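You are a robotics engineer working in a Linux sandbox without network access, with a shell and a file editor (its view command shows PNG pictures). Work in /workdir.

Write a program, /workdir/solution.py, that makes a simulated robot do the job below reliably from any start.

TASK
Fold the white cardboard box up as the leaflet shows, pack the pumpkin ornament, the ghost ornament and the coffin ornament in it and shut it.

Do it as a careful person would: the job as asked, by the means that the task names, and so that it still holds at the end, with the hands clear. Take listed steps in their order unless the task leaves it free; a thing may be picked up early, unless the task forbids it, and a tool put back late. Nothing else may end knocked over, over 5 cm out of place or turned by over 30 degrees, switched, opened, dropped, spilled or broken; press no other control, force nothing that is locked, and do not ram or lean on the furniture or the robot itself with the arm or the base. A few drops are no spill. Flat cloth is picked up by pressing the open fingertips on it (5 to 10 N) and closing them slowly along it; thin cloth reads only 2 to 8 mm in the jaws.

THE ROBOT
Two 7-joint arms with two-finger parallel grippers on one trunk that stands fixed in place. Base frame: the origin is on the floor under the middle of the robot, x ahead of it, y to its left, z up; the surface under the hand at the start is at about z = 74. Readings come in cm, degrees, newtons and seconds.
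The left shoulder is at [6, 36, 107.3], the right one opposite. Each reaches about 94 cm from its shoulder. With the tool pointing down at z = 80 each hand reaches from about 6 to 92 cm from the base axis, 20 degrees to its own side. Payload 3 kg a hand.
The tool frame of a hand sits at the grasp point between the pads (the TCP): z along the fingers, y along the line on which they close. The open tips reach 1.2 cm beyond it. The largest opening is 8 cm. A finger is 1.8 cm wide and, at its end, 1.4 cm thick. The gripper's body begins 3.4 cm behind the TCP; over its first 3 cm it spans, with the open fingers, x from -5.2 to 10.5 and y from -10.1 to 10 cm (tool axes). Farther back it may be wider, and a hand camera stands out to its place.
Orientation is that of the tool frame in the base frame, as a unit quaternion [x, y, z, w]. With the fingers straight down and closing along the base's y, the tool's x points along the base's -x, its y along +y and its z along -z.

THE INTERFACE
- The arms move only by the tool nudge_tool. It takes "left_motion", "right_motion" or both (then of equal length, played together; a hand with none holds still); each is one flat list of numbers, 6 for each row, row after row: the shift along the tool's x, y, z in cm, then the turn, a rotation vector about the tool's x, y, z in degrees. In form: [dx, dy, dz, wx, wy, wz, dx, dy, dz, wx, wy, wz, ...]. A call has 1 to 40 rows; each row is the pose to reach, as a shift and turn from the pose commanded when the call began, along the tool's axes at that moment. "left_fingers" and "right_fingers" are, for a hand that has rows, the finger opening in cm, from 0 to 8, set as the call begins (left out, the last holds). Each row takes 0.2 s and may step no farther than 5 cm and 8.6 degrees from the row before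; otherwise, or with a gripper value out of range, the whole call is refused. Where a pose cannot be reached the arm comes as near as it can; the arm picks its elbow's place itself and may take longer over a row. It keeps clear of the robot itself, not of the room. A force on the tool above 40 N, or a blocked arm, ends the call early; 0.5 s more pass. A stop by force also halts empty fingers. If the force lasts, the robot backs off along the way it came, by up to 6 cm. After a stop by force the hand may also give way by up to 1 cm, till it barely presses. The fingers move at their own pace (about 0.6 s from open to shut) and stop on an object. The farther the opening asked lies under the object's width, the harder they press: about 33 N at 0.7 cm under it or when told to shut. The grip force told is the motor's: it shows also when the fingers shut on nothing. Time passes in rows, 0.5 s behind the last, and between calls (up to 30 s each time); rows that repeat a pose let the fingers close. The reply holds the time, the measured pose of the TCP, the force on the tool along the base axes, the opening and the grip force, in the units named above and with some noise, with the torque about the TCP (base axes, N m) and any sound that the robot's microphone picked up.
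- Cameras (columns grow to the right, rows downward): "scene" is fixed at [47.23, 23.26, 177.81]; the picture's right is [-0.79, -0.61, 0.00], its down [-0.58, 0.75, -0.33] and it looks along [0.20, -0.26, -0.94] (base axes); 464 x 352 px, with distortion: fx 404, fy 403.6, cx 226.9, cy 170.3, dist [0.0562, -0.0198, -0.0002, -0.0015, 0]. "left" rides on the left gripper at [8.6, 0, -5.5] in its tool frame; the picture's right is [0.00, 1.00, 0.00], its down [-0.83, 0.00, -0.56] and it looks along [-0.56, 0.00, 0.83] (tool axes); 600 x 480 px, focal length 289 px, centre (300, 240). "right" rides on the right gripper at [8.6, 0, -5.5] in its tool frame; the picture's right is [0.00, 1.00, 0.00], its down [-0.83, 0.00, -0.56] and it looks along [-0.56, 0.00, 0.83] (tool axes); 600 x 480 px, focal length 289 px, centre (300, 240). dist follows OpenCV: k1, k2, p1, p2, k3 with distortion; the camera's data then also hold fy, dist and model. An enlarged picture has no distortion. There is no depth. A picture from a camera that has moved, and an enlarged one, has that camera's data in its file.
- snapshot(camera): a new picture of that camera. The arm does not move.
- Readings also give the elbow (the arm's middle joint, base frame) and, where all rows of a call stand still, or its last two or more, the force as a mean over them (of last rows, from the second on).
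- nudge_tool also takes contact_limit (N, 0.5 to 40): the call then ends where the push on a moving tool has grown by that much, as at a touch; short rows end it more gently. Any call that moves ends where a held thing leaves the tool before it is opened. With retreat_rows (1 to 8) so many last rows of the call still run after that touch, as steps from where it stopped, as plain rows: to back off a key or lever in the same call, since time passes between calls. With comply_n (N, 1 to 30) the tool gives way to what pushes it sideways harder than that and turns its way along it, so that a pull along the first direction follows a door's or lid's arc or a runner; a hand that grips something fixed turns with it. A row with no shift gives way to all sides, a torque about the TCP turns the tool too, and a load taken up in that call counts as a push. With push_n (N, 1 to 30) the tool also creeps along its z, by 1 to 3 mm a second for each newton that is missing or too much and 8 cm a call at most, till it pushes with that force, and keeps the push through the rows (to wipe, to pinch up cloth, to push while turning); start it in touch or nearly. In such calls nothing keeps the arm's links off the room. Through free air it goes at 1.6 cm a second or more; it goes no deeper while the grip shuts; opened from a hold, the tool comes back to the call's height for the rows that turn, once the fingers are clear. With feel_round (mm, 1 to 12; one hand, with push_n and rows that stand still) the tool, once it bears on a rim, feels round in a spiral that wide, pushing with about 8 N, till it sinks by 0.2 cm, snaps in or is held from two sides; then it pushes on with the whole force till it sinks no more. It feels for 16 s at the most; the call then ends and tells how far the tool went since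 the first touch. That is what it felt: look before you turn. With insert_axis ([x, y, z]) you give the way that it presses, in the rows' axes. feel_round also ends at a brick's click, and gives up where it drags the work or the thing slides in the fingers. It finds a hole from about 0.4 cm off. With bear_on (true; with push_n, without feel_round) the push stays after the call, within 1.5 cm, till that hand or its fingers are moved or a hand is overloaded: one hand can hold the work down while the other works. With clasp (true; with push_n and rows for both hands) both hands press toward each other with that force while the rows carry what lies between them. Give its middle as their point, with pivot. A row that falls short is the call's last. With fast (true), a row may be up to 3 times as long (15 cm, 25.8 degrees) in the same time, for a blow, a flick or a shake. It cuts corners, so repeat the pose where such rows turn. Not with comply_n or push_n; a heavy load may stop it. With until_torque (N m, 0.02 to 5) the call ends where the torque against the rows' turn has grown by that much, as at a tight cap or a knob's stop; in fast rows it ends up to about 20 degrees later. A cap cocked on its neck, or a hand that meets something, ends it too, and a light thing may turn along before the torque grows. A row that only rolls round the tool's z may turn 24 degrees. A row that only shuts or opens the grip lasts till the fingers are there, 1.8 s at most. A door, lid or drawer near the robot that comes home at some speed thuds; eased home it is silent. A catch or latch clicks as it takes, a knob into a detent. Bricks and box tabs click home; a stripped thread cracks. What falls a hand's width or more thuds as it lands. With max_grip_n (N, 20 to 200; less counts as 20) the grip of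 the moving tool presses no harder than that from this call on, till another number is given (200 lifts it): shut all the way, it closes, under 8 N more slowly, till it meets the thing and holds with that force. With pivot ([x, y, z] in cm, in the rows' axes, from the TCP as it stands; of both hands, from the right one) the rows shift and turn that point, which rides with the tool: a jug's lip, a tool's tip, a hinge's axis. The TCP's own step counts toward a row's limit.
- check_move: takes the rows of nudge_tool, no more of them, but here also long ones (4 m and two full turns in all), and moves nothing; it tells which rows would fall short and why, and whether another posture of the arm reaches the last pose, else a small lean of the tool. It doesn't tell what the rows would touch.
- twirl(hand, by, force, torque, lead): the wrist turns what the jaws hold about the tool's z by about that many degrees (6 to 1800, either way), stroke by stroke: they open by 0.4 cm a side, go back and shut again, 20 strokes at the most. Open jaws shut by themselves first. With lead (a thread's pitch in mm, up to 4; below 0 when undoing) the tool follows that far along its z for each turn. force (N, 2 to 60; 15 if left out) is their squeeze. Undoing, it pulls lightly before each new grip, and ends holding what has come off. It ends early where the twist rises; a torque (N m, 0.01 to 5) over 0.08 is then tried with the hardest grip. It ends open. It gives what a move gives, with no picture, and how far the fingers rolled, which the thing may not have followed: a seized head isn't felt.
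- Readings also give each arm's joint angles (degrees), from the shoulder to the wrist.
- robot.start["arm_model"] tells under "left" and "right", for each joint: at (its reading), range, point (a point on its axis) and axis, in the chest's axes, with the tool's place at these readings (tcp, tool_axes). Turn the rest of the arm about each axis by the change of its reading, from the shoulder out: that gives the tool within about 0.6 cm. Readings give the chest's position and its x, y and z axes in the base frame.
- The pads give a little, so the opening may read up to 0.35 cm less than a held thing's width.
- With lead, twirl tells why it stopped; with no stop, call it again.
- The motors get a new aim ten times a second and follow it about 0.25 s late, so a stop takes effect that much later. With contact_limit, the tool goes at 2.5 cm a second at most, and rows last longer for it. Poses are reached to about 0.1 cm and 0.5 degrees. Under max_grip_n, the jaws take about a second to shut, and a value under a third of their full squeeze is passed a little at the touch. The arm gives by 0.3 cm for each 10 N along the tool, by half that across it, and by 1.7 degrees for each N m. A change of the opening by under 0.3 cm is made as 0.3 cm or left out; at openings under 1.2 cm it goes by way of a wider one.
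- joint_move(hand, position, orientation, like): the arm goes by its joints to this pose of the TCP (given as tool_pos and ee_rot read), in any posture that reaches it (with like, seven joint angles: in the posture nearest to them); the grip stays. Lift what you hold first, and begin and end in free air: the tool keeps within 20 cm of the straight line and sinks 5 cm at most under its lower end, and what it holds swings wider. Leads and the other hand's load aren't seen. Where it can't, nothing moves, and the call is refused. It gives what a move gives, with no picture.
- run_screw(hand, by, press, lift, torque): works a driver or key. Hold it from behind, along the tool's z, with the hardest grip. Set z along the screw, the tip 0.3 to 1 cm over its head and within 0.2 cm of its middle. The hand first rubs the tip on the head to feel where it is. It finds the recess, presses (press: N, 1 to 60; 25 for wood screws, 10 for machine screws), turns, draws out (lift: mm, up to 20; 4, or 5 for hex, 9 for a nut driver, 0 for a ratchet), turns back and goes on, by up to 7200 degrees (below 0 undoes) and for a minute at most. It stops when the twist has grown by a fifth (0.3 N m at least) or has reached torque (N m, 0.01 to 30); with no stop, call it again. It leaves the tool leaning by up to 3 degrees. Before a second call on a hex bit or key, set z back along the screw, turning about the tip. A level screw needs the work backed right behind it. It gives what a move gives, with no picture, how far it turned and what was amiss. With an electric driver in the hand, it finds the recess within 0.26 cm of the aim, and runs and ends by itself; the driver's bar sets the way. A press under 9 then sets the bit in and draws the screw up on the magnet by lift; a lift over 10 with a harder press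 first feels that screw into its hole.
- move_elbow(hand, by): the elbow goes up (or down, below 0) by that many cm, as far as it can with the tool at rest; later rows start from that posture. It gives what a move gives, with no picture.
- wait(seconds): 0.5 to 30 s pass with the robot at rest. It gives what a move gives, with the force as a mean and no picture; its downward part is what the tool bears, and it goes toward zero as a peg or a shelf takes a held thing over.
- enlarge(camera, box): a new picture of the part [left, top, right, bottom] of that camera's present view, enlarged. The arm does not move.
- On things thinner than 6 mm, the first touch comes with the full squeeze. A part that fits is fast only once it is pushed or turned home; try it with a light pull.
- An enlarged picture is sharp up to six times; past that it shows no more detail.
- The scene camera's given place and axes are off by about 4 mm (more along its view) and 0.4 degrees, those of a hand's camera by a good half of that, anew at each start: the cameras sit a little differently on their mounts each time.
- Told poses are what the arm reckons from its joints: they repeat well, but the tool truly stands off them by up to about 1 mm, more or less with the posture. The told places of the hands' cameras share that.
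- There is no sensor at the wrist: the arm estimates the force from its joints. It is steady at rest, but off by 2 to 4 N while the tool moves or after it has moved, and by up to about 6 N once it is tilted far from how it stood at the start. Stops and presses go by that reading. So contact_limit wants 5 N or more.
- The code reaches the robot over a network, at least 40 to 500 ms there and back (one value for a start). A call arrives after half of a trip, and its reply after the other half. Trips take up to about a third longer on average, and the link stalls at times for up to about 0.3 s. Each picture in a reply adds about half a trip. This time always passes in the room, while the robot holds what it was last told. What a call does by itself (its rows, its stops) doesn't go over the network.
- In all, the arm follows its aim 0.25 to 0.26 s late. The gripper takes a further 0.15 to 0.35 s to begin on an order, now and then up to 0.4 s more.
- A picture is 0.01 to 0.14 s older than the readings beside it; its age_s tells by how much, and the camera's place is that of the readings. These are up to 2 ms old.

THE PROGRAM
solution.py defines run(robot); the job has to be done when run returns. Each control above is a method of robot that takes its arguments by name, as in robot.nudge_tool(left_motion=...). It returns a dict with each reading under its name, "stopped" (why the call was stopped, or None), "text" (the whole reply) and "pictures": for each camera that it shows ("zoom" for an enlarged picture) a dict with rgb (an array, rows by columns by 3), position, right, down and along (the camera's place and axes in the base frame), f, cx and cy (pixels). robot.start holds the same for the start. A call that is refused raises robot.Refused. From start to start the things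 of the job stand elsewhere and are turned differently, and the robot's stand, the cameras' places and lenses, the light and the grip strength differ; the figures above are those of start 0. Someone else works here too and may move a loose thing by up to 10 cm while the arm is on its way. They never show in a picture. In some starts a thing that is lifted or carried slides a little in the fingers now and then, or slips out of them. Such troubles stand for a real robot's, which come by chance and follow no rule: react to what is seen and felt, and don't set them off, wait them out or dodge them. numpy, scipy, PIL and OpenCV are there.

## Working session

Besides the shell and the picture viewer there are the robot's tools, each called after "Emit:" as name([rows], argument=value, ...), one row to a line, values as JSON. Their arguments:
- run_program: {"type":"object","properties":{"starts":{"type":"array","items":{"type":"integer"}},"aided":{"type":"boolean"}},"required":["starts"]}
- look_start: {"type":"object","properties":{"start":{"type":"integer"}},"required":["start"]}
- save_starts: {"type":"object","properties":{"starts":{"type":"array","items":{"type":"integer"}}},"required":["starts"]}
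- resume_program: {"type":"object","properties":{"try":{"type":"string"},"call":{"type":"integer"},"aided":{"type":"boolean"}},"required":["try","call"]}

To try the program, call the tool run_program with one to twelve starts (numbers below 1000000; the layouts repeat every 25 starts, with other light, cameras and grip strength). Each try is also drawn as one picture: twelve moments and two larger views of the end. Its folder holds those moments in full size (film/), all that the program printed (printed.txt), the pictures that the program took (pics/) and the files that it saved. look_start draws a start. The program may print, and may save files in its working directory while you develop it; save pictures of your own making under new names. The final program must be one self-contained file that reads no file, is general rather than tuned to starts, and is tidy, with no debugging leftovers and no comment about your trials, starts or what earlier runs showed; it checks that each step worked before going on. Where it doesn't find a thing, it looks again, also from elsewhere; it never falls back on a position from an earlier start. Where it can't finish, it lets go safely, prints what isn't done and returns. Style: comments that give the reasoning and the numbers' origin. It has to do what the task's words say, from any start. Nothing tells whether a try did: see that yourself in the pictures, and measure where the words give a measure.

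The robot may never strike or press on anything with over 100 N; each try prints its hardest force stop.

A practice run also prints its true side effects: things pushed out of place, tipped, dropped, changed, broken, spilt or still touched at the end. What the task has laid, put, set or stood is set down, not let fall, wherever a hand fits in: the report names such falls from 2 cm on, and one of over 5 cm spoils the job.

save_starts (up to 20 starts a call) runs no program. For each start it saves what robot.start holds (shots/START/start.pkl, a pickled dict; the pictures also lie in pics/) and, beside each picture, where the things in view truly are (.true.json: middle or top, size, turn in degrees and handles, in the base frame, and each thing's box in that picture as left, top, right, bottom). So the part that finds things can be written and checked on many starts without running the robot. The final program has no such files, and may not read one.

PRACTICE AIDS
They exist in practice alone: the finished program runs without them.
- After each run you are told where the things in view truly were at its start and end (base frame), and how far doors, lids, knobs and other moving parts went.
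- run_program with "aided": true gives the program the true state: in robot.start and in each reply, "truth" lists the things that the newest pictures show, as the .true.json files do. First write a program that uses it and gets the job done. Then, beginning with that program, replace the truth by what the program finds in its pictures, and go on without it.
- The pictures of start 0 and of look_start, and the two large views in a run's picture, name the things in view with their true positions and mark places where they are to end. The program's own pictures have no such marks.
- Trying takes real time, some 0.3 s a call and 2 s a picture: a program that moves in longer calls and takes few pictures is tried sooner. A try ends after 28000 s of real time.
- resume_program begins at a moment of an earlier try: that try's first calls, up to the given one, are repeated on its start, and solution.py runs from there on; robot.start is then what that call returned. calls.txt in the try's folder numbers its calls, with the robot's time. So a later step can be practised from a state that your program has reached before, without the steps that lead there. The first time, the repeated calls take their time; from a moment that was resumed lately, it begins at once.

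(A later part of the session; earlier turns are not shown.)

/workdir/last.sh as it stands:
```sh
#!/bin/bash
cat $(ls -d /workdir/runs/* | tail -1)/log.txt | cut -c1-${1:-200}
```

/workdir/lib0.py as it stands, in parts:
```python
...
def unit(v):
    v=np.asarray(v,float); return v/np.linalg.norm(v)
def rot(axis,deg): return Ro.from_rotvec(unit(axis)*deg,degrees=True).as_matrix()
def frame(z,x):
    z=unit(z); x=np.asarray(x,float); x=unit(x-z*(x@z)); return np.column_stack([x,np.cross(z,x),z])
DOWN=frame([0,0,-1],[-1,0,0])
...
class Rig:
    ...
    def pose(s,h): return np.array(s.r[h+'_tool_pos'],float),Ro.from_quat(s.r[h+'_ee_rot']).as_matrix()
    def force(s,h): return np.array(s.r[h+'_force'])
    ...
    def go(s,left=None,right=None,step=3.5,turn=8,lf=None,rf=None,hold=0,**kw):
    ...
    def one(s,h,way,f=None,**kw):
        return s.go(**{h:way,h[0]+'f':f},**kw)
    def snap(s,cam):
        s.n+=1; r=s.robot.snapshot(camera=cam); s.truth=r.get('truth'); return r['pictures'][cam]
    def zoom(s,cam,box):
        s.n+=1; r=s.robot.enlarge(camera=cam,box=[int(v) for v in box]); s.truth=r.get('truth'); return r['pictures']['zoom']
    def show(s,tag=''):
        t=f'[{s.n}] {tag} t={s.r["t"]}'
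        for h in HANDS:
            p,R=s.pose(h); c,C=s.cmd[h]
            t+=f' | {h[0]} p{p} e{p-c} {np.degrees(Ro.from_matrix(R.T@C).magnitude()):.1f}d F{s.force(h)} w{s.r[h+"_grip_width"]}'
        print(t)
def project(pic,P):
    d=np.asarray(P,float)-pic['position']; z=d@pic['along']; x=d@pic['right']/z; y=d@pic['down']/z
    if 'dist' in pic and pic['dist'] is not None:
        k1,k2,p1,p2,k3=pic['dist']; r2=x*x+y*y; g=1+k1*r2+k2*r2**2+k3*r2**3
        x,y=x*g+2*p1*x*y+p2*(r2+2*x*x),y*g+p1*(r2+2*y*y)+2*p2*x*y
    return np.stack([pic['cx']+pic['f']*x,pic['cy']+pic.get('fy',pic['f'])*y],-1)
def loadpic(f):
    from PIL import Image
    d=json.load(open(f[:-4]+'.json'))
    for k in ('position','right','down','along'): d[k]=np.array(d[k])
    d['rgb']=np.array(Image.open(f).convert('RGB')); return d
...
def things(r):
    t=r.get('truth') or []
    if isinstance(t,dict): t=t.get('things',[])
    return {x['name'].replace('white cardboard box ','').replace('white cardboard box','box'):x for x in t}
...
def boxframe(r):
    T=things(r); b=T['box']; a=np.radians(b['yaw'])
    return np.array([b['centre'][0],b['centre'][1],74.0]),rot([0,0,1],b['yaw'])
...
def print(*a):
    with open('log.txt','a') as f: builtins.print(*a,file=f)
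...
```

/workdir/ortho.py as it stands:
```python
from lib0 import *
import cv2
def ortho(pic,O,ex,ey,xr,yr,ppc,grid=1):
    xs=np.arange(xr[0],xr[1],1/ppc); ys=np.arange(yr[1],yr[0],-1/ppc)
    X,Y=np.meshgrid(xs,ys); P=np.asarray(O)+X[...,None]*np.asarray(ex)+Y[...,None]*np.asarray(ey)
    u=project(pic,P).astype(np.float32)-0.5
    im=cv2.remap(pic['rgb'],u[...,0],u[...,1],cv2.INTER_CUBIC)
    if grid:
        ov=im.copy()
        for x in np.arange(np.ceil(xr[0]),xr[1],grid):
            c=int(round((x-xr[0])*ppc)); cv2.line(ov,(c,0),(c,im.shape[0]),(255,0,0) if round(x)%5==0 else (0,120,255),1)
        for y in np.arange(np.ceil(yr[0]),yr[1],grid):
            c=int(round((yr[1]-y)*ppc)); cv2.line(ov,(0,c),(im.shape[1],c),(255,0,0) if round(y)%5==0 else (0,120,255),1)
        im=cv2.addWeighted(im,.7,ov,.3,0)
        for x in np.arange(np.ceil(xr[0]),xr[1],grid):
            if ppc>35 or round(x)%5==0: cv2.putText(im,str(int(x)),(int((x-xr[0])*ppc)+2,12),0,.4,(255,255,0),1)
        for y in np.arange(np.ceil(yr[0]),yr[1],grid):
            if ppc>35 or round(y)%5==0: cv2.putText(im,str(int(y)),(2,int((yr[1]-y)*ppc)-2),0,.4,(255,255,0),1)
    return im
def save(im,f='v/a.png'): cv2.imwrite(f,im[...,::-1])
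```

Emit:
run_program(starts=[13], aided=true)

```text
start 13: the program crashed; ended at 3 s after 1 calls; force stops 0; side effects: none; picture: runs/014_start13/film.png
truly, at the start (base frame, cm): white cardboard box middle [71.7, 7.2, 74.1], turned 1.0 degrees; pumpkin ornament middle [60.6, -19.1, 75.8], turned -83.0 degrees; white cardboard box inside top [71.7, 7.4, 74.3], turned 1.0 degrees; ghost ornament middle [69.2, -18.1, 75.8], turned -83.0 degrees; coffin ornament middle [77.9, -17.0, 75.8], turned -83.0 degrees; white cardboard box left back ear middle [61.5, 17.7, 74.1], turned to 0.0 degrees (shut 90.0, open 0.0); ornament board middle [69.2, -18.1, 74.4], turned -83.0 degrees; white cardboard box left lid wing middle [62.4, 28.2, 74.1], turned to 0.0 degrees (shut 90.0, open 0.0); white cardboard box left side middle [61.6, 7.1, 74.1], turned to -0.0 degrees (shut 90.0, open 0.0); white cardboard box back wall middle [71.6, 17.9, 74.1], turned to -0.0 degrees (shut 90.0, open 0.0); white cardboard box lid middle [71.5, 28.0, 74.1], turned to 0.0 degrees (shut 90.0, open 0.0); white cardboard box left front ear middle [61.7, -3.6, 74.1], turned to -0.0 degrees (shut 90.0, open 0.0); pumpkin lid middle [78.6, -36.5, 77.7], turned -90.0 degrees; white cardboard box inner wall middle [71.8, -8.9, 74.1], turned to 0.0 degrees (shut 90.0, open 0.0); white cardboard box wall top middle [71.8, -6.2, 74.1], turned to -0.0 degrees (shut 90.0, open 0.0); white cardboard box front wall middle [71.8, -3.4, 74.1], turned to -0.0 degrees (shut 90.0, open 0.0)
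truly, at the end (base frame, cm): white cardboard box middle [71.7, 7.2, 74.1], turned 1.0 degrees; pumpkin ornament middle [60.6, -19.1, 75.8], turned -83.0 degrees; white cardboard box inside top [71.7, 7.4, 74.3], turned 1.0 degrees; ghost ornament middle [69.2, -18.1, 75.8], turned -83.0 degrees; coffin ornament middle [77.9, -17.0, 75.8], turned -83.0 degrees; white cardboard box front wall middle [71.8, -3.4, 74.1], turned to -0.0 degrees (shut 90.0, open 0.0); white cardboard box left side middle [61.6, 7.1, 74.1], turned to -0.0 degrees (shut 90.0, open 0.0); white cardboard box wall top middle [71.8, -6.2, 74.1], turned to -0.0 degrees (shut 90.0, open 0.0); white cardboard box left front ear middle [61.7, -3.6, 74.1], turned to -0.0 degrees (shut 90.0, open 0.0); white cardboard box inner wall middle [71.8, -8.9, 74.1], turned to 0.0 degrees (shut 90.0, open 0.0); white cardboard box right side middle [81.8, 7.3, 74.1], turned to -0.0 degrees (shut 90.0, open 0.0); white cardboard box right front ear middle [81.9, -3.4, 74.1], turned to -0.0 degrees (shut 90.0, open 0.0); white cardboard box back wall middle [71.6, 17.9, 74.1], turned to -0.0 degrees (shut 90.0, open 0.0); white cardboard box left back ear middle [61.5, 17.7, 74.1], turned to 0.0 degrees (shut 90.0, open 0.0); white cardboard box right back ear middle [81.7, 17.9, 74.1], turned to 0.0 degrees (shut 90.0, open 0.0); ornament board middle [69.2, -18.1, 74.4], turned -83.0 degrees
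truly, parts that move: white cardboard box left back ear turns from 90 (shut) to 0 (open) degrees: 0 at the start, 0 to 0 on the way, 0 at the end; white cardboard box left lid wing turns from 90 (shut) to 0 (open) degrees: 0 at the start, 0 to 0 on the way, 0 at the end; white cardboard box left side turns from 90 (shut) to 0 (open) degrees: -0 at the start, -0 to -0 on the way, -0 at the end; white cardboard box back wall turns from 90 (shut) to 0 (open) degrees: -0 at the start, -0 to -0 on the way, -0 at the end; white cardboard box lid turns from 90 (shut) to 0 (open) degrees: 0 at the start, 0 to 0 on the way, 0 at the end; white cardboard box left front ear turns from 90 (shut) to 0 (open) degrees: -0 at the start, -0 to -0 on the way, -0 at the end; white cardboard box inner wall turns from 90 (shut) to 0 (open) degrees: 0 at the start, 0 to 0 on the way, 0 at the end; white cardboard box wall top turns from 90 (shut) to 0 (open) degrees: -0 at the start, -0 to -0 on the way, -0 at the end
Traceback (most recent call last):
  File "solution.py", line 102, in run
    g.one('left',[(c-R@np.array([8.6,0,-5.5]),R)])
    ~~~~~^^^^^^^^^^^^^^^^^^^^^^^^^^^^^^^^^^^^^^^^^
  File "solution.py", line 58, in one
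    return s.go(**{h:way,h[0]+'f':f},**kw)
           ~~~~^^^^^^^^^^^^^^^^^^^^^^^^^^^
  File "solution.py", line 51, in go
    if s.strict: s.show(); raise SystemError('short')
                           ^^^^^^^^^^^^^^^^^^^^^^^^^^
SystemError: short
```

```bash
cd /workdir; python3 -c "
from ortho import *
import glob
d=sorted(glob.glob('runs/*'))[-1]
f=sorted(glob.glob(d+'/pics/*zoom.png'))
a=np.radians(0.55); ex=np.array([np.cos(a),np.sin(a),0]); ey=np.array([-np.sin(a),np.cos(a),0])
out=None
for x in f:
    p=loadpic(x); im=ortho(p,[71.7,7.2,74.28],ey,-ex,(-20,34),(-13.5,13.5),34,grid=0)
    m=cv2.erode((im.max(2)>0).astype(np.uint8),np.ones((9,9)))>0
    if out is None: out=im*0
    k=m&(out.max(2)==0); out[k]=im[k]
g=cv2.GaussianBlur(out[...,0].astype(float)/(out[...,1]+1.),(0,0),1)>.8
cs,_=cv2.findContours(g.astype(np.uint8),cv2.RETR_LIST,cv2.CHAIN_APPROX_NONE)
for c in sorted(cs,key=len)[::-1][:3]:
    q=cv2.approxPolyDP(c,2.5,True)[:,0]
    print(' '.join('(%.2f,%.2f)'%(-(13.5-v/34),u/34-20) for u,v in q))
save(out)
"
```

```text
Traceback (most recent call last):
  File "<string>", line 13, in <module>
    g=cv2.GaussianBlur(out[...,0].astype(float)/(out[...,1]+1.),(0,0),1)>.8
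                       ~~~^^^^^^^
TypeError: 'NoneType' object is not subscriptable
```

View /workdir/v/a.png

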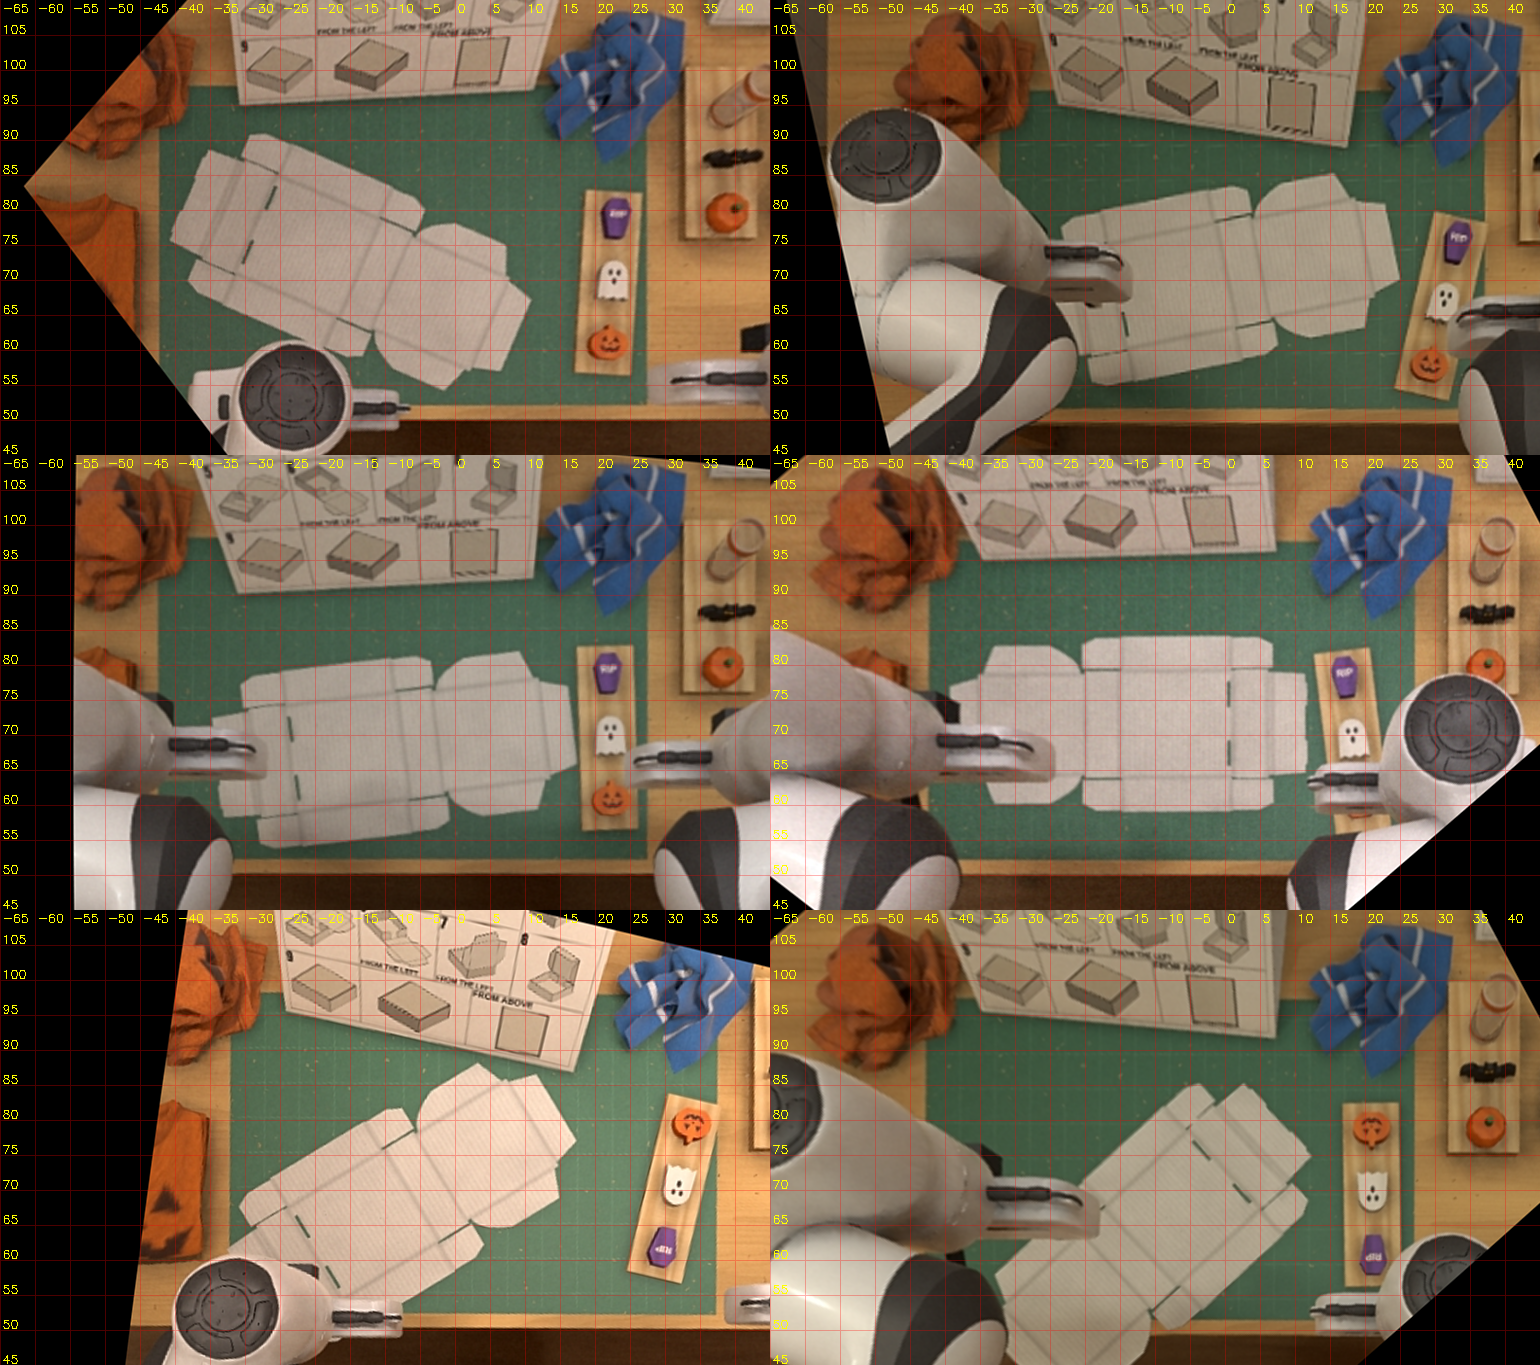

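```bash
cd /workdir; cat > e6.py <<'E'
def run(robot):
    g=Rig(robot); g.strict=False
    O,B=boxframe(g.r)
    g.one('right',[([50,-40,104],DOWN)])
    for y in (-12,0,13,26):
        R=DOWN@rot([0,1,0],15)
        c=O+B@np.array([-4,y,30.])
        g.one('left',[(c-R@np.array([8.6,0,-5.5]),R)],hold=2)
        p=g.snap('left')
        for dx in (-6.5,6.5):
            u=project(p,O+B@np.array([dx,y,0]))
            g.zoom('left',[u[0]-90,u[1]-72,u[0]+90,u[1]+72])
E
cat lib0.py e6.py > solution.py
cat > o1.py <<'E'
from ortho import *
import glob
d=sorted(glob.glob('runs/*'))[-1]
f=sorted(glob.glob(d+'/pics/*zoom.png'))
a=np.radians(0.55); ex=np.array([np.cos(a),np.sin(a),0]); ey=np.array([-np.sin(a),np.cos(a),0])
out=None
for x in f:
    p=loadpic(x); im=ortho(p,[71.7,7.2,74.28],ey,-ex,(-20,34),(-13.5,13.5),34,grid=0)
    m=cv2.erode((im.max(2)>0).astype(np.uint8),np.ones((9,9)))>0
    if out is None: out=im*0
    k=m&(out.max(2)==0); out[k]=im[k]
g=(cv2.GaussianBlur(out[...,0].astype(float)/(out[...,1]+1.),(0,0),1)>.85)&(out[...,0]>80)
cs,_=cv2.findContours(g.astype(np.uint8),cv2.RETR_LIST,cv2.CHAIN_APPROX_NONE)
for c in sorted(cs,key=len)[::-1][:3]:
    q=cv2.approxPolyDP(c,2.5,True)[:,0]
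    print(' '.join('(%.2f,%.2f)'%(-(13.5-v/34),u/34-20) for u,v in q))
save(out)
E
```

```text
(no output)
```

Emit:
run_program(starts=[13], aided=true)

```text
start 13: the program ran to its end; ended at 15 s after 17 calls; force stops 0; side effects: none; picture: runs/015_start13/film.png
truly, at the start (base frame, cm): white cardboard box middle [71.7, 7.2, 74.1], turned 1.0 degrees; pumpkin ornament middle [60.6, -19.1, 75.8], turned -83.0 degrees; white cardboard box inside top [71.7, 7.4, 74.3], turned 1.0 degrees; ghost ornament middle [69.2, -18.1, 75.8], turned -83.0 degrees; coffin ornament middle [77.9, -17.0, 75.8], turned -83.0 degrees; white cardboard box left back ear middle [61.5, 17.7, 74.1], turned to 0.0 degrees (shut 90.0, open 0.0); ornament board middle [69.2, -18.1, 74.4], turned -83.0 degrees; white cardboard box left lid wing middle [62.4, 28.2, 74.1], turned to 0.0 degrees (shut 90.0, open 0.0); white cardboard box left side middle [61.6, 7.1, 74.1], turned to -0.0 degrees (shut 90.0, open 0.0); white cardboard box back wall middle [71.6, 17.9, 74.1], turned to -0.0 degrees (shut 90.0, open 0.0); white cardboard box lid middle [71.5, 28.0, 74.1], turned to 0.0 degrees (shut 90.0, open 0.0); white cardboard box left front ear middle [61.7, -3.6, 74.1], turned to -0.0 degrees (shut 90.0, open 0.0); pumpkin lid middle [78.6, -36.5, 77.7], turned -90.0 degrees; white cardboard box inner wall middle [71.8, -8.9, 74.1], turned to 0.0 degrees (shut 90.0, open 0.0); white cardboard box wall top middle [71.8, -6.2, 74.1], turned to -0.0 degrees (shut 90.0, open 0.0); white cardboard box front wall middle [71.8, -3.4, 74.1], turned to -0.0 degrees (shut 90.0, open 0.0)
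truly, at the end (base frame, cm): white cardboard box middle [71.7, 7.2, 74.1], turned 1.0 degrees; pumpkin ornament middle [60.6, -19.1, 75.8], turned -83.0 degrees; white cardboard box inside top [71.7, 7.4, 74.3], turned 1.0 degrees; ghost ornament middle [69.2, -18.1, 75.8], turned -83.0 degrees; coffin ornament middle [77.9, -17.0, 75.8], turned -83.0 degrees; white cardboard box lid flap middle [71.4, 37.6, 74.1], turned to 0.0 degrees (shut 90.0, open 0.0); white cardboard box lid middle [71.5, 28.0, 74.1], turned to 0.0 degrees (shut 90.0, open 0.0); white cardboard box right lid wing middle [80.6, 28.4, 74.1], turned to 0.0 degrees (shut 90.0, open 0.0); white cardboard box left lid wing middle [62.4, 28.2, 74.1], turned to 0.0 degrees (shut 90.0, open 0.0); white cardboard box back wall middle [71.6, 17.9, 74.1], turned to -0.0 degrees (shut 90.0, open 0.0); white cardboard box right back ear middle [81.7, 17.9, 74.1], turned to 0.0 degrees (shut 90.0, open 0.0); folded orange t-shirt middle [70.6, 54.6, 77.1], turned -89.0 degrees; white cardboard box left back ear middle [61.5, 17.7, 74.1], turned to 0.0 degrees (shut 90.0, open 0.0); folded orange t-shirt middle [71.6, 55.0, 75.0], turned -91.0 degrees; orange t-shirt middle [97.3, 47.6, 77.2], its own corners (two of the hem, then the upper outer ends) [[105.2, 48.1, 74.1], [98.0, 47.2, 74.1], [92.4, 57.5, 74.1], [102.8, 39.9, 74.1]], the middle of its top edge [88.9, 49.9, 74.5], 20% lying open; white cardboard box right side middle [81.8, 7.3, 74.1], turned to -0.0 degrees (shut 90.0, open 0.0)
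truly, parts that move: white cardboard box left back ear turns from 90 (shut) to 0 (open) degrees: 0 at the start, 0 to 0 on the way, 0 at the end; white cardboard box left lid wing turns from 90 (shut) to 0 (open) degrees: 0 at the start, 0 to 0 on the way, 0 at the end; white cardboard box left side turns from 90 (shut) to 0 (open) degrees: -0 at the start, -0 to -0 on the way, -0 at the end; white cardboard box back wall turns from 90 (shut) to 0 (open) degrees: -0 at the start, -0 to -0 on the way, -0 at the end; white cardboard box lid turns from 90 (shut) to 0 (open) degrees: 0 at the start, 0 to 0 on the way, 0 at the end; white cardboard box left front ear turns from 90 (shut) to 0 (open) degrees: -0 at the start, -0 to -0 on the way, -0 at the end; white cardboard box inner wall turns from 90 (shut) to 0 (open) degrees: 0 at the start, 0 to 0 on the way, 0 at the end; white cardboard box wall top turns from 90 (shut) to 0 (open) degrees: -0 at the start, -0 to -0 on the way, -0 at the end
```

```bash
cd /workdir; python3 o1.py
```

```text
(no output)
```

View /workdir/v/a.png

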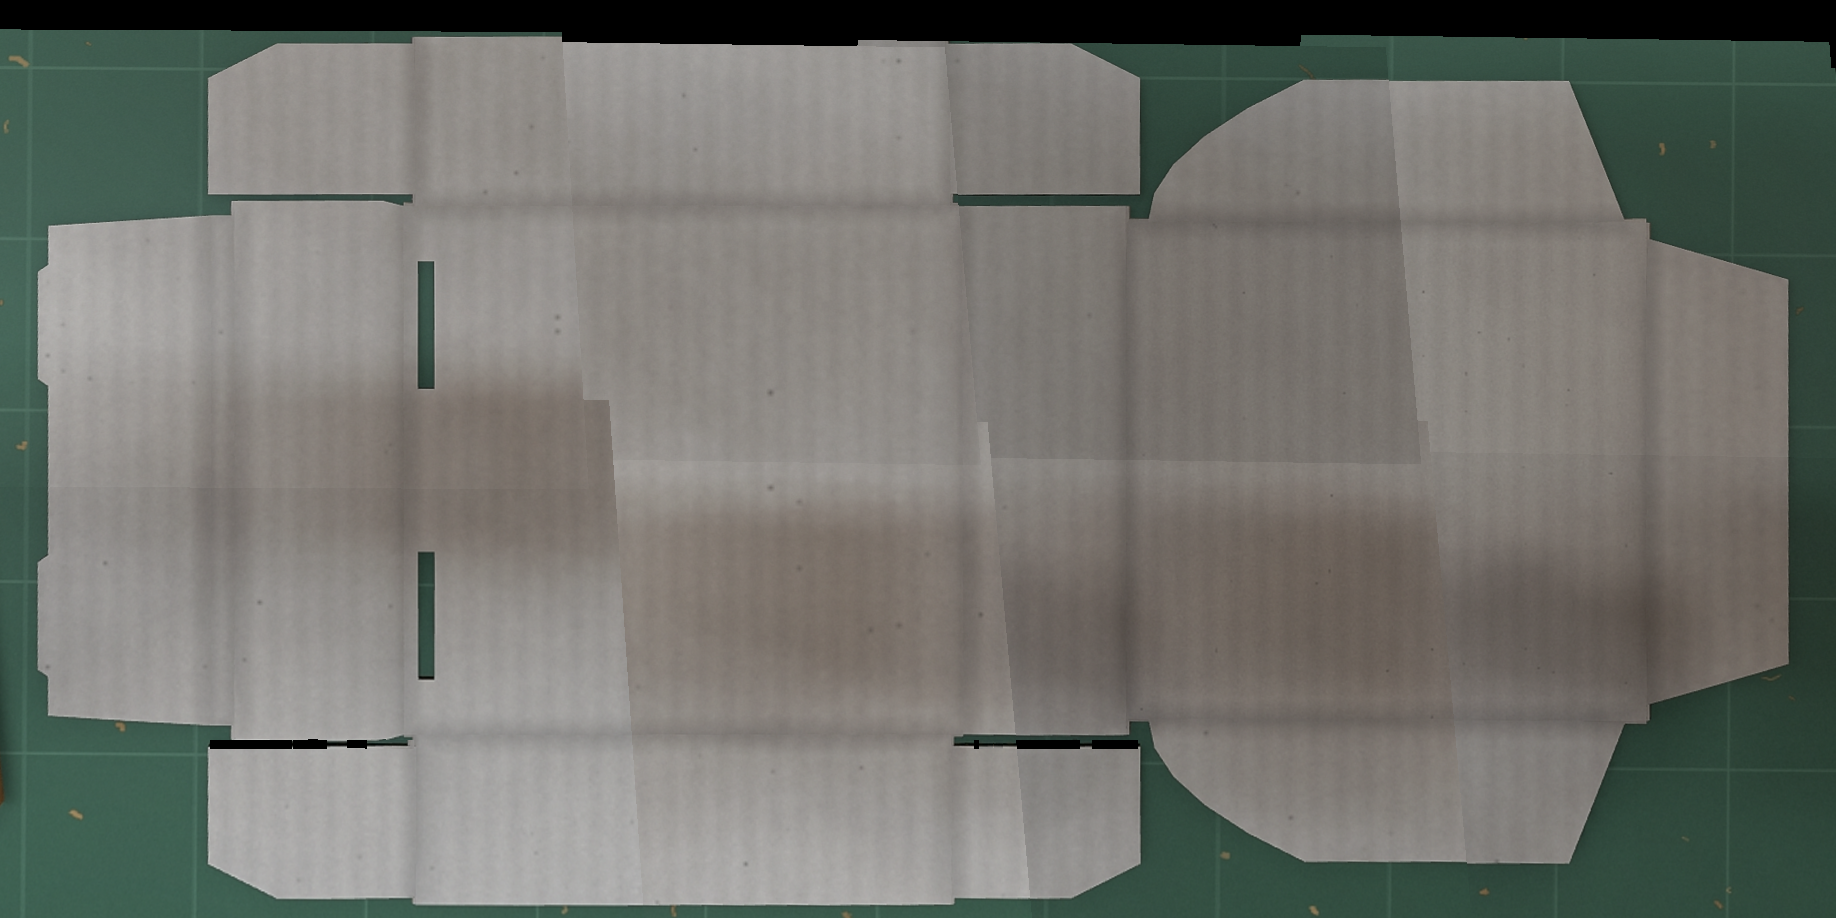

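```bash
cd /workdir
cat > geo.py <<'E'
from lib0 import unit,rot,frame,DOWN,np,Ro,pickle
T=0.28
def mir(P): return [(-x,y) for x,y in P][::-1]
def sym(P): return P+mir(P)
SIDE=[(7.65,-7.88),(12.55,-7.88),(12.55,7.88),(7.65,7.88)]
FEAR=[(8.0,-7.88),(8.0,-13.8),(11.37,-13.8),(12.36,-11.82),(12.36,-7.88)]
BEAR=[(8.0,7.88),(12.36,7.88),(12.36,11.45),(11.37,13.43),(8.0,13.43)]
WING=[(7.29,13.7),(8.04,13.85),(8.85,14.38),(9.72,15.3),(10.53,16.6),(11.31,18.17),(11.31,26.03),(7.29,27.62)]
# name: parent, pivot, axis, outline
PANELS={'base':(None,None,None,sym([(7.65,-8.15),(7.65,8.15)])),
 'RS':('base',(7.65,0),(0,-1),SIDE),'LS':('base',(-7.65,0),(0,1),mir(SIDE)),
 'rfe':('RS',(0,-7.88),(-1,0),FEAR),'lfe':('LS',(0,-7.88),(-1,0),mir(FEAR)),
 'rbe':('RS',(0,7.88),(1,0),BEAR),'lbe':('LS',(0,7.88),(1,0),mir(BEAR)),
 'FW':('base',(0,-8.15),(-1,0),sym([(7.8,-13.06),(7.8,-8.15)])),
 'top':('FW',(0,-13.06),(-1,0),sym([(7.4,-13.7),(7.4,-13.06)])),
 'IW':('top',(0,-13.7),(-1,0),sym([(7.09,-18.45),(7.4,-13.7)])),
 'BW':('base',(0,8.15),(1,0),sym([(7.65,8.15),(7.65,13.06)])),
 'lid':('BW',(0,13.06),(1,0),sym([(7.29,13.06),(7.29,28.28)])),
 'rw':('lid',(7.29,0),(0,-1),WING),'lw':('lid',(-7.29,0),(0,1),mir(WING)),
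 'flap':('lid',(0,28.28),(1,0),sym([(6.71,28.28),(5.55,32.38)]))}
def panel_tf(A):
    out={}
    for n,(par,pv,ax,_) in PANELS.items():
        if par is None: out[n]=(np.eye(3),np.zeros(3)); continue
        R=rot([*ax,0],A.get(n,0)); p=np.array([*pv,T/2]); Rp,tp=out[par]
        out[n]=(Rp@R,Rp@(p-R@p)+tp)
    return out
def panel_pts(A):
    tf=panel_tf(A)
    return {n:np.array([(x,y,z) for z in (0,T) for x,y in PANELS[n][3]])@tf[n][0].T+tf[n][1] for n in PANELS}
def boxp(x,y,z): return np.array([(a,b,c) for a in x for b in y for c in z],float)
def hand_parts(w):
    P={}
    for s,n in ((1,'+'),(-1,'-')):
        P['tip'+n]=boxp((-.9,.9),(s*w/2,s*(w/2+1.38)),(-.65,1.18))
        P['fin'+n]=np.vstack([boxp((-.92,.92),(s*w/2,s*(w/2+1.5)),(-.65,)),boxp((-1.05,1.05),(s*w/2,s*(w/2+2.5)),(-2.3,-3.4))])
    P['body']=np.vstack([boxp((-1.7,1.7),(-9.3,9.3),(-3.4,)),boxp((-2.1,2.1),(-10.2,10.2),(-4.4,)),boxp((-2.6,2.6),(-9.6,9.6),(-10.5,)),boxp((-3.2,3.2),(-2,2),(-9.5,-10.5))])
    P['block']=boxp((-5.2,-2),(-1.8,1.8),(-8.1,-4.5))
    P['cam']=boxp((-1.25,1.25),(-1.25,1.25),(-1.25,1.25))@rot([0,1,0],-34).T+[9.1,0,-6.6]
    P['stalk']=np.vstack([boxp((2.6,),(-.5,.5),(-10,-9)),boxp((8.5,),(-.5,.5),(-7.8,-6.8))])
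    a=np.arange(8)*np.pi/4
    P['l7']=np.array([(4.6*np.cos(t),4.6*np.sin(t),z) for t in a for z in (-10.8,-17)])
    return P
AM=pickle.load(open('/workdir/shots/0/start.pkl','rb'))['arm_model']
def fk(h,q,full=False):
    m=AM[h]; R=np.eye(3); t=np.zeros(3); pts=[];axs=[]
    for i in range(7):
        p=np.array(m['point'][i])+[0,0,107.3]; a=np.array(m['axis'][i])
        pts.append(R@p+t); axs.append(R@a)
        Q=rot(a,q[i]-m['at'][i]); t=R@(p-Q@p)+t; R=R@Q
    p=R@(np.array(m['tcp'])+[0,0,107.3])+t; U,_,V=np.linalg.svd(np.array(m['tool_axes']).T); Rt=R@U@V
    return (p,Rt,np.array(pts),np.array(axs)) if full else (p,Rt)
def ik(h,p,R,q0=None,it=80):
    m=AM[h]; q=np.array(m['at'] if q0 is None else q0,float); lo,hi=np.array(m['range']).T
    for k in range(it):
        pc,Rc,pts,axs=fk(h,q,True)
        e=np.r_[p-pc,20*Ro.from_matrix(R@Rc.T).as_rotvec()]
        if np.linalg.norm(e)<.02: break
        J=np.vstack([np.cross(axs,pc-pts).T,20*axs.T])
        d=np.degrees(J.T@np.linalg.solve(J@J.T+4*np.eye(6),e)); d*=min(1,15/np.abs(d).max())
        q=np.clip(q+d,lo,hi)
    return q,np.linalg.norm(e)
def arm_caps(h,q):
    p,R,pts,axs=fk(h,q,True); E,Wc=pts[3],pts[4]; f=unit(axs[4]); f=f*np.sign(f@(Wc-E)); a6=unit(axs[5])*(1 if h=='right' else -1)
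    o=Wc-38.4*f; top=p-R[:,2]*20.7
    return {'fore':(o,o+f*13,6),'plate':(Wc-f*17+a6*6.5,Wc+a6*7.2,3.2),'wrist':(Wc-a6*1,Wc+a6*5.5,5),'l6':(top+R[:,2]*3,top-R[:,2]*4,4.8),'upper':(pts[0],E,6.5)}
E
cat > check.py <<'E'
from geo import *
from scipy.spatial import ConvexHull
from scipy.optimize import nnls
import cv2
def cdist(A,B):
    """distance between convex hulls (0 if they overlap)"""
    lb=np.linalg.norm(np.maximum(0,np.maximum(A.min(0)-B.max(0),B.min(0)-A.max(0))))
    if lb>4: return lb
    c=A.mean(0); M=np.zeros((5,len(A)+len(B))); M[:3]=np.vstack([A-c,c-B]).T; M[3,:len(A)]=1e3; M[4,len(A):]=1e3
    x,_=nnls(M,[0,0,0,1e3,1e3],maxiter=2000); return np.linalg.norm(M[:3]@x)
def placed(pose,w): return {n:P@pose[1].T+pose[0] for n,P in hand_parts(w).items()}
def segd(a,b,c,d):
    t=np.linspace(0,1,12)[:,None]; return np.linalg.norm((a+(b-a)*t)[:,None]-(c+(d-c)*t)[None],axis=2).min()
def clear(hands,A,lim=.5):
    """hands: {name:(pose in box frame,w)}; returns list of (dist,what) below lim"""
    PP=panel_pts(A); H={k:placed(*v) for k,v in hands.items()}; out=[]
    for k,parts in H.items():
        for n,P in parts.items():
            if P[:,2].min()<lim: out.append((P[:,2].min(),f'{k}.{n}|mat'))
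            for m,Q in PP.items():
                d=cdist(P,Q)
                if d<lim: out.append((d,f'{k}.{n}|{m}'))
    if len(H)==2:
        a,b=H
        for n,P in H[a].items():
            for m,Q in H[b].items():
                d=cdist(P,Q)
                if d<max(lim,1): out.append((d,f'{a}.{n}|{b}.{m}'))
    return out
def arms(O,B,poses,Q):
    """IK for {hand:pose in box frame}; Q holds last joints. returns text"""
    t='';C={}
    for h,(p,R) in poses.items():
        q,e=ik(h,O+B@p,B@R,Q.get(h)); Q[h]=q; lo,hi=np.array(AM[h]['range']).T; mg=np.minimum(q-lo,hi-q); mg[3]=min(mg[3],q[3]-27)
        t+=f'{h[0]}:'+(f'FAIL{e:.1f}' if e>.1 else 'ok')+f'(j{mg.argmin()+1}:{mg.min():.0f}) '; C[h]=arm_caps(h,q)
    if len(C)==2:
        d=min((segd(a[0],a[1],b[0],b[1])-a[2]-b[2],n+'|'+m) for n,a in C['left'].items() for m,b in C['right'].items()); t+=f'arm {d[0]:.1f} {d[1]}'
    return t
def fmt(c): return ' '.join(f'{n}:{d:.1f}' for d,n in sorted(c))
def draw(hands,A,az=30,el=25,size=420,span=40,c=(0,0,5)):
    v=np.array([np.cos(np.radians(el))*np.sin(np.radians(az)),-np.cos(np.radians(el))*np.cos(np.radians(az)),np.sin(np.radians(el))]); r=unit(np.cross([0,0,1],v)); u=np.cross(v,r)
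    im=np.full((size,size,3),255,np.uint8); zb=np.full((size,size),-1e9); items=[(P,(200,190,150)) for P in panel_pts(A).values()]
    for i,(k,hv) in enumerate(hands.items()): items+=[(P,((120,160,255),(255,130,130))[i]) for P in placed(*hv).values()]
    for P,col in items:
        h=ConvexHull(P); S=np.c_[((P-c)@r/span+.5)*size,(.5-(P-c)@u/span)*size,(P-c)@v]
        for s,eq in zip(h.simplices,h.equations):
            if eq[:3]@v<1e-3: continue
            m=np.zeros((size,size),np.uint8); cv2.fillConvexPoly(m,np.int32(S[s,:2]*16),1,shift=4); ys,xs=np.nonzero(m)
            co=np.linalg.lstsq(np.c_[S[s,:2],np.ones(3)],S[s,2],rcond=None)[0]; z=np.clip(co[0]*xs+co[1]*ys+co[2],S[s,2].min(),S[s,2].max()); k=z>zb[ys,xs]
            zb[ys[k],xs[k]]=z[k]; im[ys[k],xs[k]]=np.array(col)*(.6+.4*eq[:3]@unit(v+u*.8+r*.4))
    return im
E
python3 - <<'E'
from check import *
O=np.array([67.7,8.3,74]);B=rot([0,0,1],-1)
P=lambda *a:np.array(a,float)
print(fk('right',[11.8, 64.0, 21.8, 73.1, -1.7, 36.7, -67.2])[0])
print('blocked 009',arms(O,B,{'left':(P(-16,3.8,9.5),DOWN),'right':(P(4,0,1.5),frame([0,0,-1],[1,0,0]))},{}))
print('blocked 011',arms(O,B,{'right':(P(-15.8,-4,8.5),DOWN),'left':(P(4,2.5,1.5),frame([0,0,-1],[1,0,0]))},{}))
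print('blocked 010',arms(P(0,0,0),np.eye(3),{'right':(P(62,0,95),frame([0,0,-1],[0,-1,0])),'left':(P(62,9.7,93.7),frame([0,0,-1],[0,1,0]))},{}))
print('ok 013',arms(O,B,{'right':(P(-5,-3,4.4),rot([1,0,0],15)@DOWN),'left':(P(4,4.5,1.7),rot([1,0,0],-40)@frame([0,0,-1],[0,-1,0]))},{}))
E
```

```text
[72.73  2.47 75.73]
blocked 009 l:ok(j4:40) r:ok(j4:15) arm 1.7 l6|plate
blocked 011 r:ok(j4:61) l:FAIL16.7(j7:0) arm -7.1 fore|wrist
blocked 010 r:ok(j2:71) l:ok(j4:63) arm 0.1 l6|l6
ok 013 r:ok(j2:52) l:ok(j2:46) arm 9.1 wrist|l6
```

```bash
cd /workdir; python3 - <<'E'
from check import *
O=np.array([67.7,8.3,74]);B=rot([0,0,1],-1)
P=lambda *a:np.array(a,float)
RH=rot([1,0,0],-45)@frame([0,0,-1],[0,-1,0]); H=(P(3.5,3,1.75),RH)
R=rot([0,1,0],-3)@rot([1,0,0],20)@frame([0,0,-1],[0,-1,0])
Q={}
for th,w in ((0,8),(25,8),(60,4),(90,2),(110,2)):
    e=P(-7.65-4.9*np.cos(np.radians(th)),-2,.06+4.9*np.sin(np.radians(th))-(th>30)*1.2)
    s=np.sign(R[0,1]); c=R@P(.9,-s*w/2,1.18)
    L=(e-c,R); print(th,fmt(clear({'l':(H,5),'r':(L,w)},{'LS':th})),arms(O,B,{'left':H,'right':L},Q))
E
cat > e7.py <<'E'
def run(robot):
    g=Rig(robot)
    O,B=boxframe(g.r); print(O)
    W=lambda p:O+B@np.array(p,float)
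    RL=B@rot([1,0,0],-45)@frame([0,0,-1],[0,-1,0])
    def S(t):
        T=things(g.r)
        print(t,'F',g.force('right'),'box',T['box']['centre'],T['box']['yaw'],T['box']['tilt'],'LS',T['left side']['now'] if 'left side' in T else None)
    g.go(left=[(W([3.5,3,10]),RL),(W([3.5,3,2.5]),RL)],lf=5)
    g.go(left=[(W([3.5,3,1.9]),RL)],step=.4)
    g.go(left=[g.cmd['left']],hold=10,push_n=25,bear_on=True,insert_axis=list(RL.T@[0,0,-1])); g.show()
    O,B=boxframe(g.r)
    R=rot([0,1,0],-3)@rot([1,0,0],20)@frame([0,0,-1],[0,-1,0]); s=np.sign(R[0,1])
    def L(x,z,w=8): return (W(np.array([x,-2,z])-R@[.9,-s*w/2,1.18]),B@R)
    def arc(th,d): return (-7.65-(4.9-d)*np.cos(np.radians(th)),.1+(4.9-d)*np.sin(np.radians(th)))
    g.go(right=[L(-14,8),L(-13.3,1)],rf=8)
    g.go(right=[L(-13.,.1)],step=.3); S('down')
    for d in (0,.15,.3):
        g.go(right=[L(*arc(0,d))],step=.1,hold=2); S(f' d{d}')
    for th in (3,8,14,20,26,32):
        g.go(right=[L(*arc(th,d))],step=.15,hold=2); S(f' th{th}')
    g.go(right=[L(-13.3,arc(th,d)[1]),L(-13.3,.5)],step=.5,hold=2); S('released')
    g.go(right=[L(-12.2,.5)],step=.3,hold=2); S('again')
    for th in (30,45,60):
        x,z=arc(th,0); g.go(right=[L(x,z-1)],step=.3,hold=2); S(f' th{th}')
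    g.go(right=[L(x-1.5,z-1.5)],step=.5,hold=2); S('released')
    g.go(right=[L(x-1.5,z-1.5,3)],rf=3,step=.7,hold=3); S('narrow')
    for th in (75,90,100,110):
        x,z=arc(th,.6); g.go(right=[L(x-.14,min(z,3.5),3)],step=.3,hold=2); S(f' th{th}')
        g.go(right=[L(x-2,3,3)],step=.5,hold=2); S('   released')
    for i in range(2):
        g.r=robot.wait(seconds=15); S('wait')
E
cat lib0.py e7.py > solution.py
```

```text
0 r.tip+|mat:-0.0 l.tip-|base:0.0 r.tip+|LS:0.0 l.tip+|base:0.0 r.tip-|base:0.2 l.tip-|RS:0.3 l.tip+|mat:0.3 l.tip-|mat:0.3 r.tip-|mat:0.5 l:ok(j2:45) r:ok(j6:48) arm 11.3 wrist|l6
25 l.tip-|base:0.0 r.tip+|LS:0.0 l.tip+|base:0.0 l.tip-|RS:0.3 l.tip+|mat:0.3 l.tip-|mat:0.3 l:ok(j2:45) r:ok(j6:50) arm 10.7 wrist|l6
60 l.tip-|base:0.0 r.tip+|LS:0.0 l.tip+|base:0.0 l.tip-|RS:0.3 l.tip+|mat:0.3 l.tip-|mat:0.3 r.fin+|LS:0.4 l:ok(j2:45) r:ok(j6:51) arm 10.6 wrist|l6
90 l.tip-|base:0.0 r.tip+|LS:0.0 l.tip+|base:0.0 l.tip-|RS:0.3 l.tip+|mat:0.3 l.tip-|mat:0.3 r.fin+|LS:0.4 l:ok(j2:45) r:ok(j2:52) arm 10.0 wrist|l6
110 l.tip-|base:0.0 l.body|LS:0.0 l.body|lbe:0.0 l.tip+|base:0.0 r.tip+|LS:0.0 l.tip-|RS:0.3 l.tip+|mat:0.3 l.tip-|mat:0.3 r.fin+|LS:0.4 l:ok(j2:45) r:ok(j2:50) arm 9.5 wrist|l6
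```

Emit:
resume_program(try="006_start13", call=10, aided=true)

```text
start 13: the program ran to its end; ended at 114 s after 31 calls; force stops 0; side effects: order box is still touched; picture: runs/016_start13/film.png
truly, at the start (base frame, cm): white cardboard box middle [71.7, 7.2, 74.1], turned 1.0 degrees; pumpkin ornament middle [60.6, -19.1, 75.8], turned -83.0 degrees; white cardboard box inside top [71.7, 7.4, 74.3], turned 1.0 degrees; ghost ornament middle [69.2, -18.1, 75.8], turned -83.0 degrees; coffin ornament middle [77.9, -17.0, 75.8], turned -83.0 degrees; white cardboard box left back ear middle [61.5, 17.7, 74.1], turned to 0.0 degrees (shut 90.0, open 0.0); ornament board middle [69.2, -18.1, 74.4], turned -83.0 degrees; white cardboard box left lid wing middle [62.4, 28.2, 74.1], turned to 0.0 degrees (shut 90.0, open 0.0); white cardboard box left side middle [61.6, 7.1, 74.1], turned to -0.0 degrees (shut 90.0, open 0.0); white cardboard box back wall middle [71.6, 17.9, 74.1], turned to -0.0 degrees (shut 90.0, open 0.0); white cardboard box lid middle [71.5, 28.0, 74.1], turned to 0.0 degrees (shut 90.0, open 0.0); white cardboard box left front ear middle [61.7, -3.6, 74.1], turned to -0.0 degrees (shut 90.0, open 0.0); pumpkin lid middle [78.6, -36.5, 77.7], turned -90.0 degrees; white cardboard box inner wall middle [71.8, -8.9, 74.1], turned to 0.0 degrees (shut 90.0, open 0.0); white cardboard box wall top middle [71.8, -6.2, 74.1], turned to -0.0 degrees (shut 90.0, open 0.0); white cardboard box front wall middle [71.8, -3.4, 74.1], turned to -0.0 degrees (shut 90.0, open 0.0)
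truly, at the end (base frame, cm): white cardboard box middle [67.9, 8.3, 74.1], turned -1.0 degrees; pumpkin ornament middle [60.6, -19.1, 75.8], turned -83.0 degrees; white cardboard box inside top [67.9, 8.4, 74.3], turned -1.0 degrees; ghost ornament middle [69.2, -18.1, 75.8], turned -83.0 degrees; coffin ornament middle [77.9, -17.0, 75.8], turned -83.0 degrees; white cardboard box left side middle [57.8, 8.5, 74.2], turned to 0.0 degrees (shut 90.0, open 0.0); white cardboard box right side middle [78.0, 8.1, 74.2], turned to 0.0 degrees (shut 90.0, open 0.0); white cardboard box back wall middle [68.1, 18.9, 74.1], turned to 0.0 degrees (shut 90.0, open 0.0); white cardboard box right back ear middle [78.2, 18.7, 74.2], turned to 0.0 degrees (shut 90.0, open 0.0); white cardboard box left front ear middle [57.6, -2.3, 74.2], turned to 0.0 degrees (shut 90.0, open 0.0); white cardboard box front wall middle [67.7, -2.4, 74.2], turned to 0.0 degrees (shut 90.0, open 0.0); white cardboard box left back ear middle [58.0, 19.0, 74.2], turned to 0.0 degrees (shut 90.0, open 0.0); white cardboard box wall top middle [67.7, -5.1, 74.2], turned to -0.0 degrees (shut 90.0, open 0.0); white cardboard box right front ear middle [77.8, -2.7, 74.2], turned to 0.0 degrees (shut 90.0, open 0.0); white cardboard box inner wall middle [67.6, -7.9, 74.2], turned to -0.0 degrees (shut 90.0, open 0.0); white cardboard box lid middle [68.3, 29.0, 74.2], turned to -0.0 degrees (shut 90.0, open 0.0)
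truly, parts that move: white cardboard box left back ear turns from 90 (shut) to 0 (open) degrees: 0 at the start, 0 to 0 on the way, 0 at the end; white cardboard box left lid wing turns from 90 (shut) to 0 (open) degrees: 0 at the start, 0 to 0 on the way, 0 at the end; white cardboard box left side turns from 90 (shut) to 0 (open) degrees: -0 at the start, -0 to 9.9 on the way, 0 at the end; white cardboard box back wall turns from 90 (shut) to 0 (open) degrees: -0 at the start, -0 to -0 on the way, 0 at the end; white cardboard box lid turns from 90 (shut) to 0 (open) degrees: 0 at the start, 0 to 0 on the way, -0 at the end; white cardboard box left front ear turns from 90 (shut) to 0 (open) degrees: -0 at the start, -0 to -0 on the way, 0 at the end; white cardboard box inner wall turns from 90 (shut) to 0 (open) degrees: 0 at the start, 0 to 0 on the way, -0 at the end; white cardboard box wall top turns from 90 (shut) to 0 (open) degrees: -0 at the start, -0 to -0 on the way, -0 at the end
```

```bash
cd /workdir; ./last.sh
```

```text
[67.6  8.3 74. ]
[3]  t=24.8 | l p[71.22 11.29 75.67] e[ 0.07  0.05 -0.23] 0.4d F[-8.2  5.  24.5] w4.99 | r p[ 54.91 -30.   100.09] e[-0.07  0.    0.04] 0.0d F[ 1.5 -0.5 -0.2] w8.01
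down F [ 0.6 -0.1  1.1] box [67.7, 8.3, 74.1] -1.0 0 LS 0.0
 d0 F [-0.4 -0.2  2.7] box [67.7, 8.3, 74.1] -1.0 0 LS 0.0
 d0.15 F [-2.5 -1.9  1.4] box [67.7, 8.3, 74.1] -1.0 0 LS -0.0
 d0.3 F [-4.3 -1.3  1.6] box [67.8, 8.3, 74.1] -1.0 0 LS -0.0
 th3 F [-3.9 -0.8 -0.4] box [67.8, 8.3, 74.1] -1.0 0 LS 1.3
 th8 F [-3.5 -0.9 -1.6] box [67.8, 8.3, 74.1] -1.0 0 LS 5.4
 th14 F [-5.3 -1.3 -0.6] box [67.9, 8.3, 74.1] -1.0 0 LS 9.9
 th20 F [1.6 0.9 0.4] box [67.9, 8.3, 74.1] -1.0 0 LS -0.0
 th26 F [-0.2  0.9  1.2] box [67.9, 8.3, 74.1] -1.0 0 LS -0.0
 th32 F [0.2 0.3 0.2] box [67.9, 8.3, 74.1] -1.0 0 LS 0.0
released F [0.5 0.2 1.7] box [67.9, 8.3, 74.1] -1.0 0 LS 0.0
again F [-0.4  0.8  0.3] box [67.9, 8.3, 74.1] -1.0 0 LS 0.0
 th30 F [1.5 0.4 0.6] box [67.9, 8.3, 74.1] -1.0 0 LS 0.0
 th45 F [1.1 1.1 0.1] box [67.9, 8.3, 74.1] -1.0 0 LS 0.0
 th60 F [ 1.1 -0.2 -0.1] box [67.9, 8.3, 74.1] -1.0 0 LS 0.0
released F [-0.1  0.  -0.1] box [67.9, 8.3, 74.1] -1.0 0 LS 0.0
narrow F [1.1 1.1 0.8] box [67.9, 8.3, 74.1] -1.0 0 LS 0.0
 th75 F [ 0.8 -0.9  0.6] box [67.9, 8.3, 74.1] -1.0 0 LS 0.0
   released F [-0.2 -1.3  0.1] box [67.9, 8.3, 74.1] -1.0 0 LS 0.0
 th90 F [0.2 0.4 0.7] box [67.9, 8.3, 74.1] -1.0 0 LS 0.0
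   released F [0.3 0.3 0.1] box [67.9, 8.3, 74.1] -1.0 0 LS 0.0
 th100 F [0.2 0.5 0.4] box [67.9, 8.3, 74.1] -1.0 0 LS 0.0
   released F [1.5 0.2 0.6] box [67.9, 8.3, 74.1] -1.0 0 LS 0.0
 th110 F [-0.1  0.2  1. ] box [67.9, 8.3, 74.1] -1.0 0 LS 0.0
   released F [ 1.  -0.4  0.6] box [67.9, 8.3, 74.1] -1.0 0 LS 0.0
wait F [ 0.9 -0.3  0.7] box [67.9, 8.3, 74.1] -1.0 0 LS 0.0
wait F [ 0.9 -0.5  0.6] box [67.9, 8.3, 74.1] -1.0 0 LS 0.0
```

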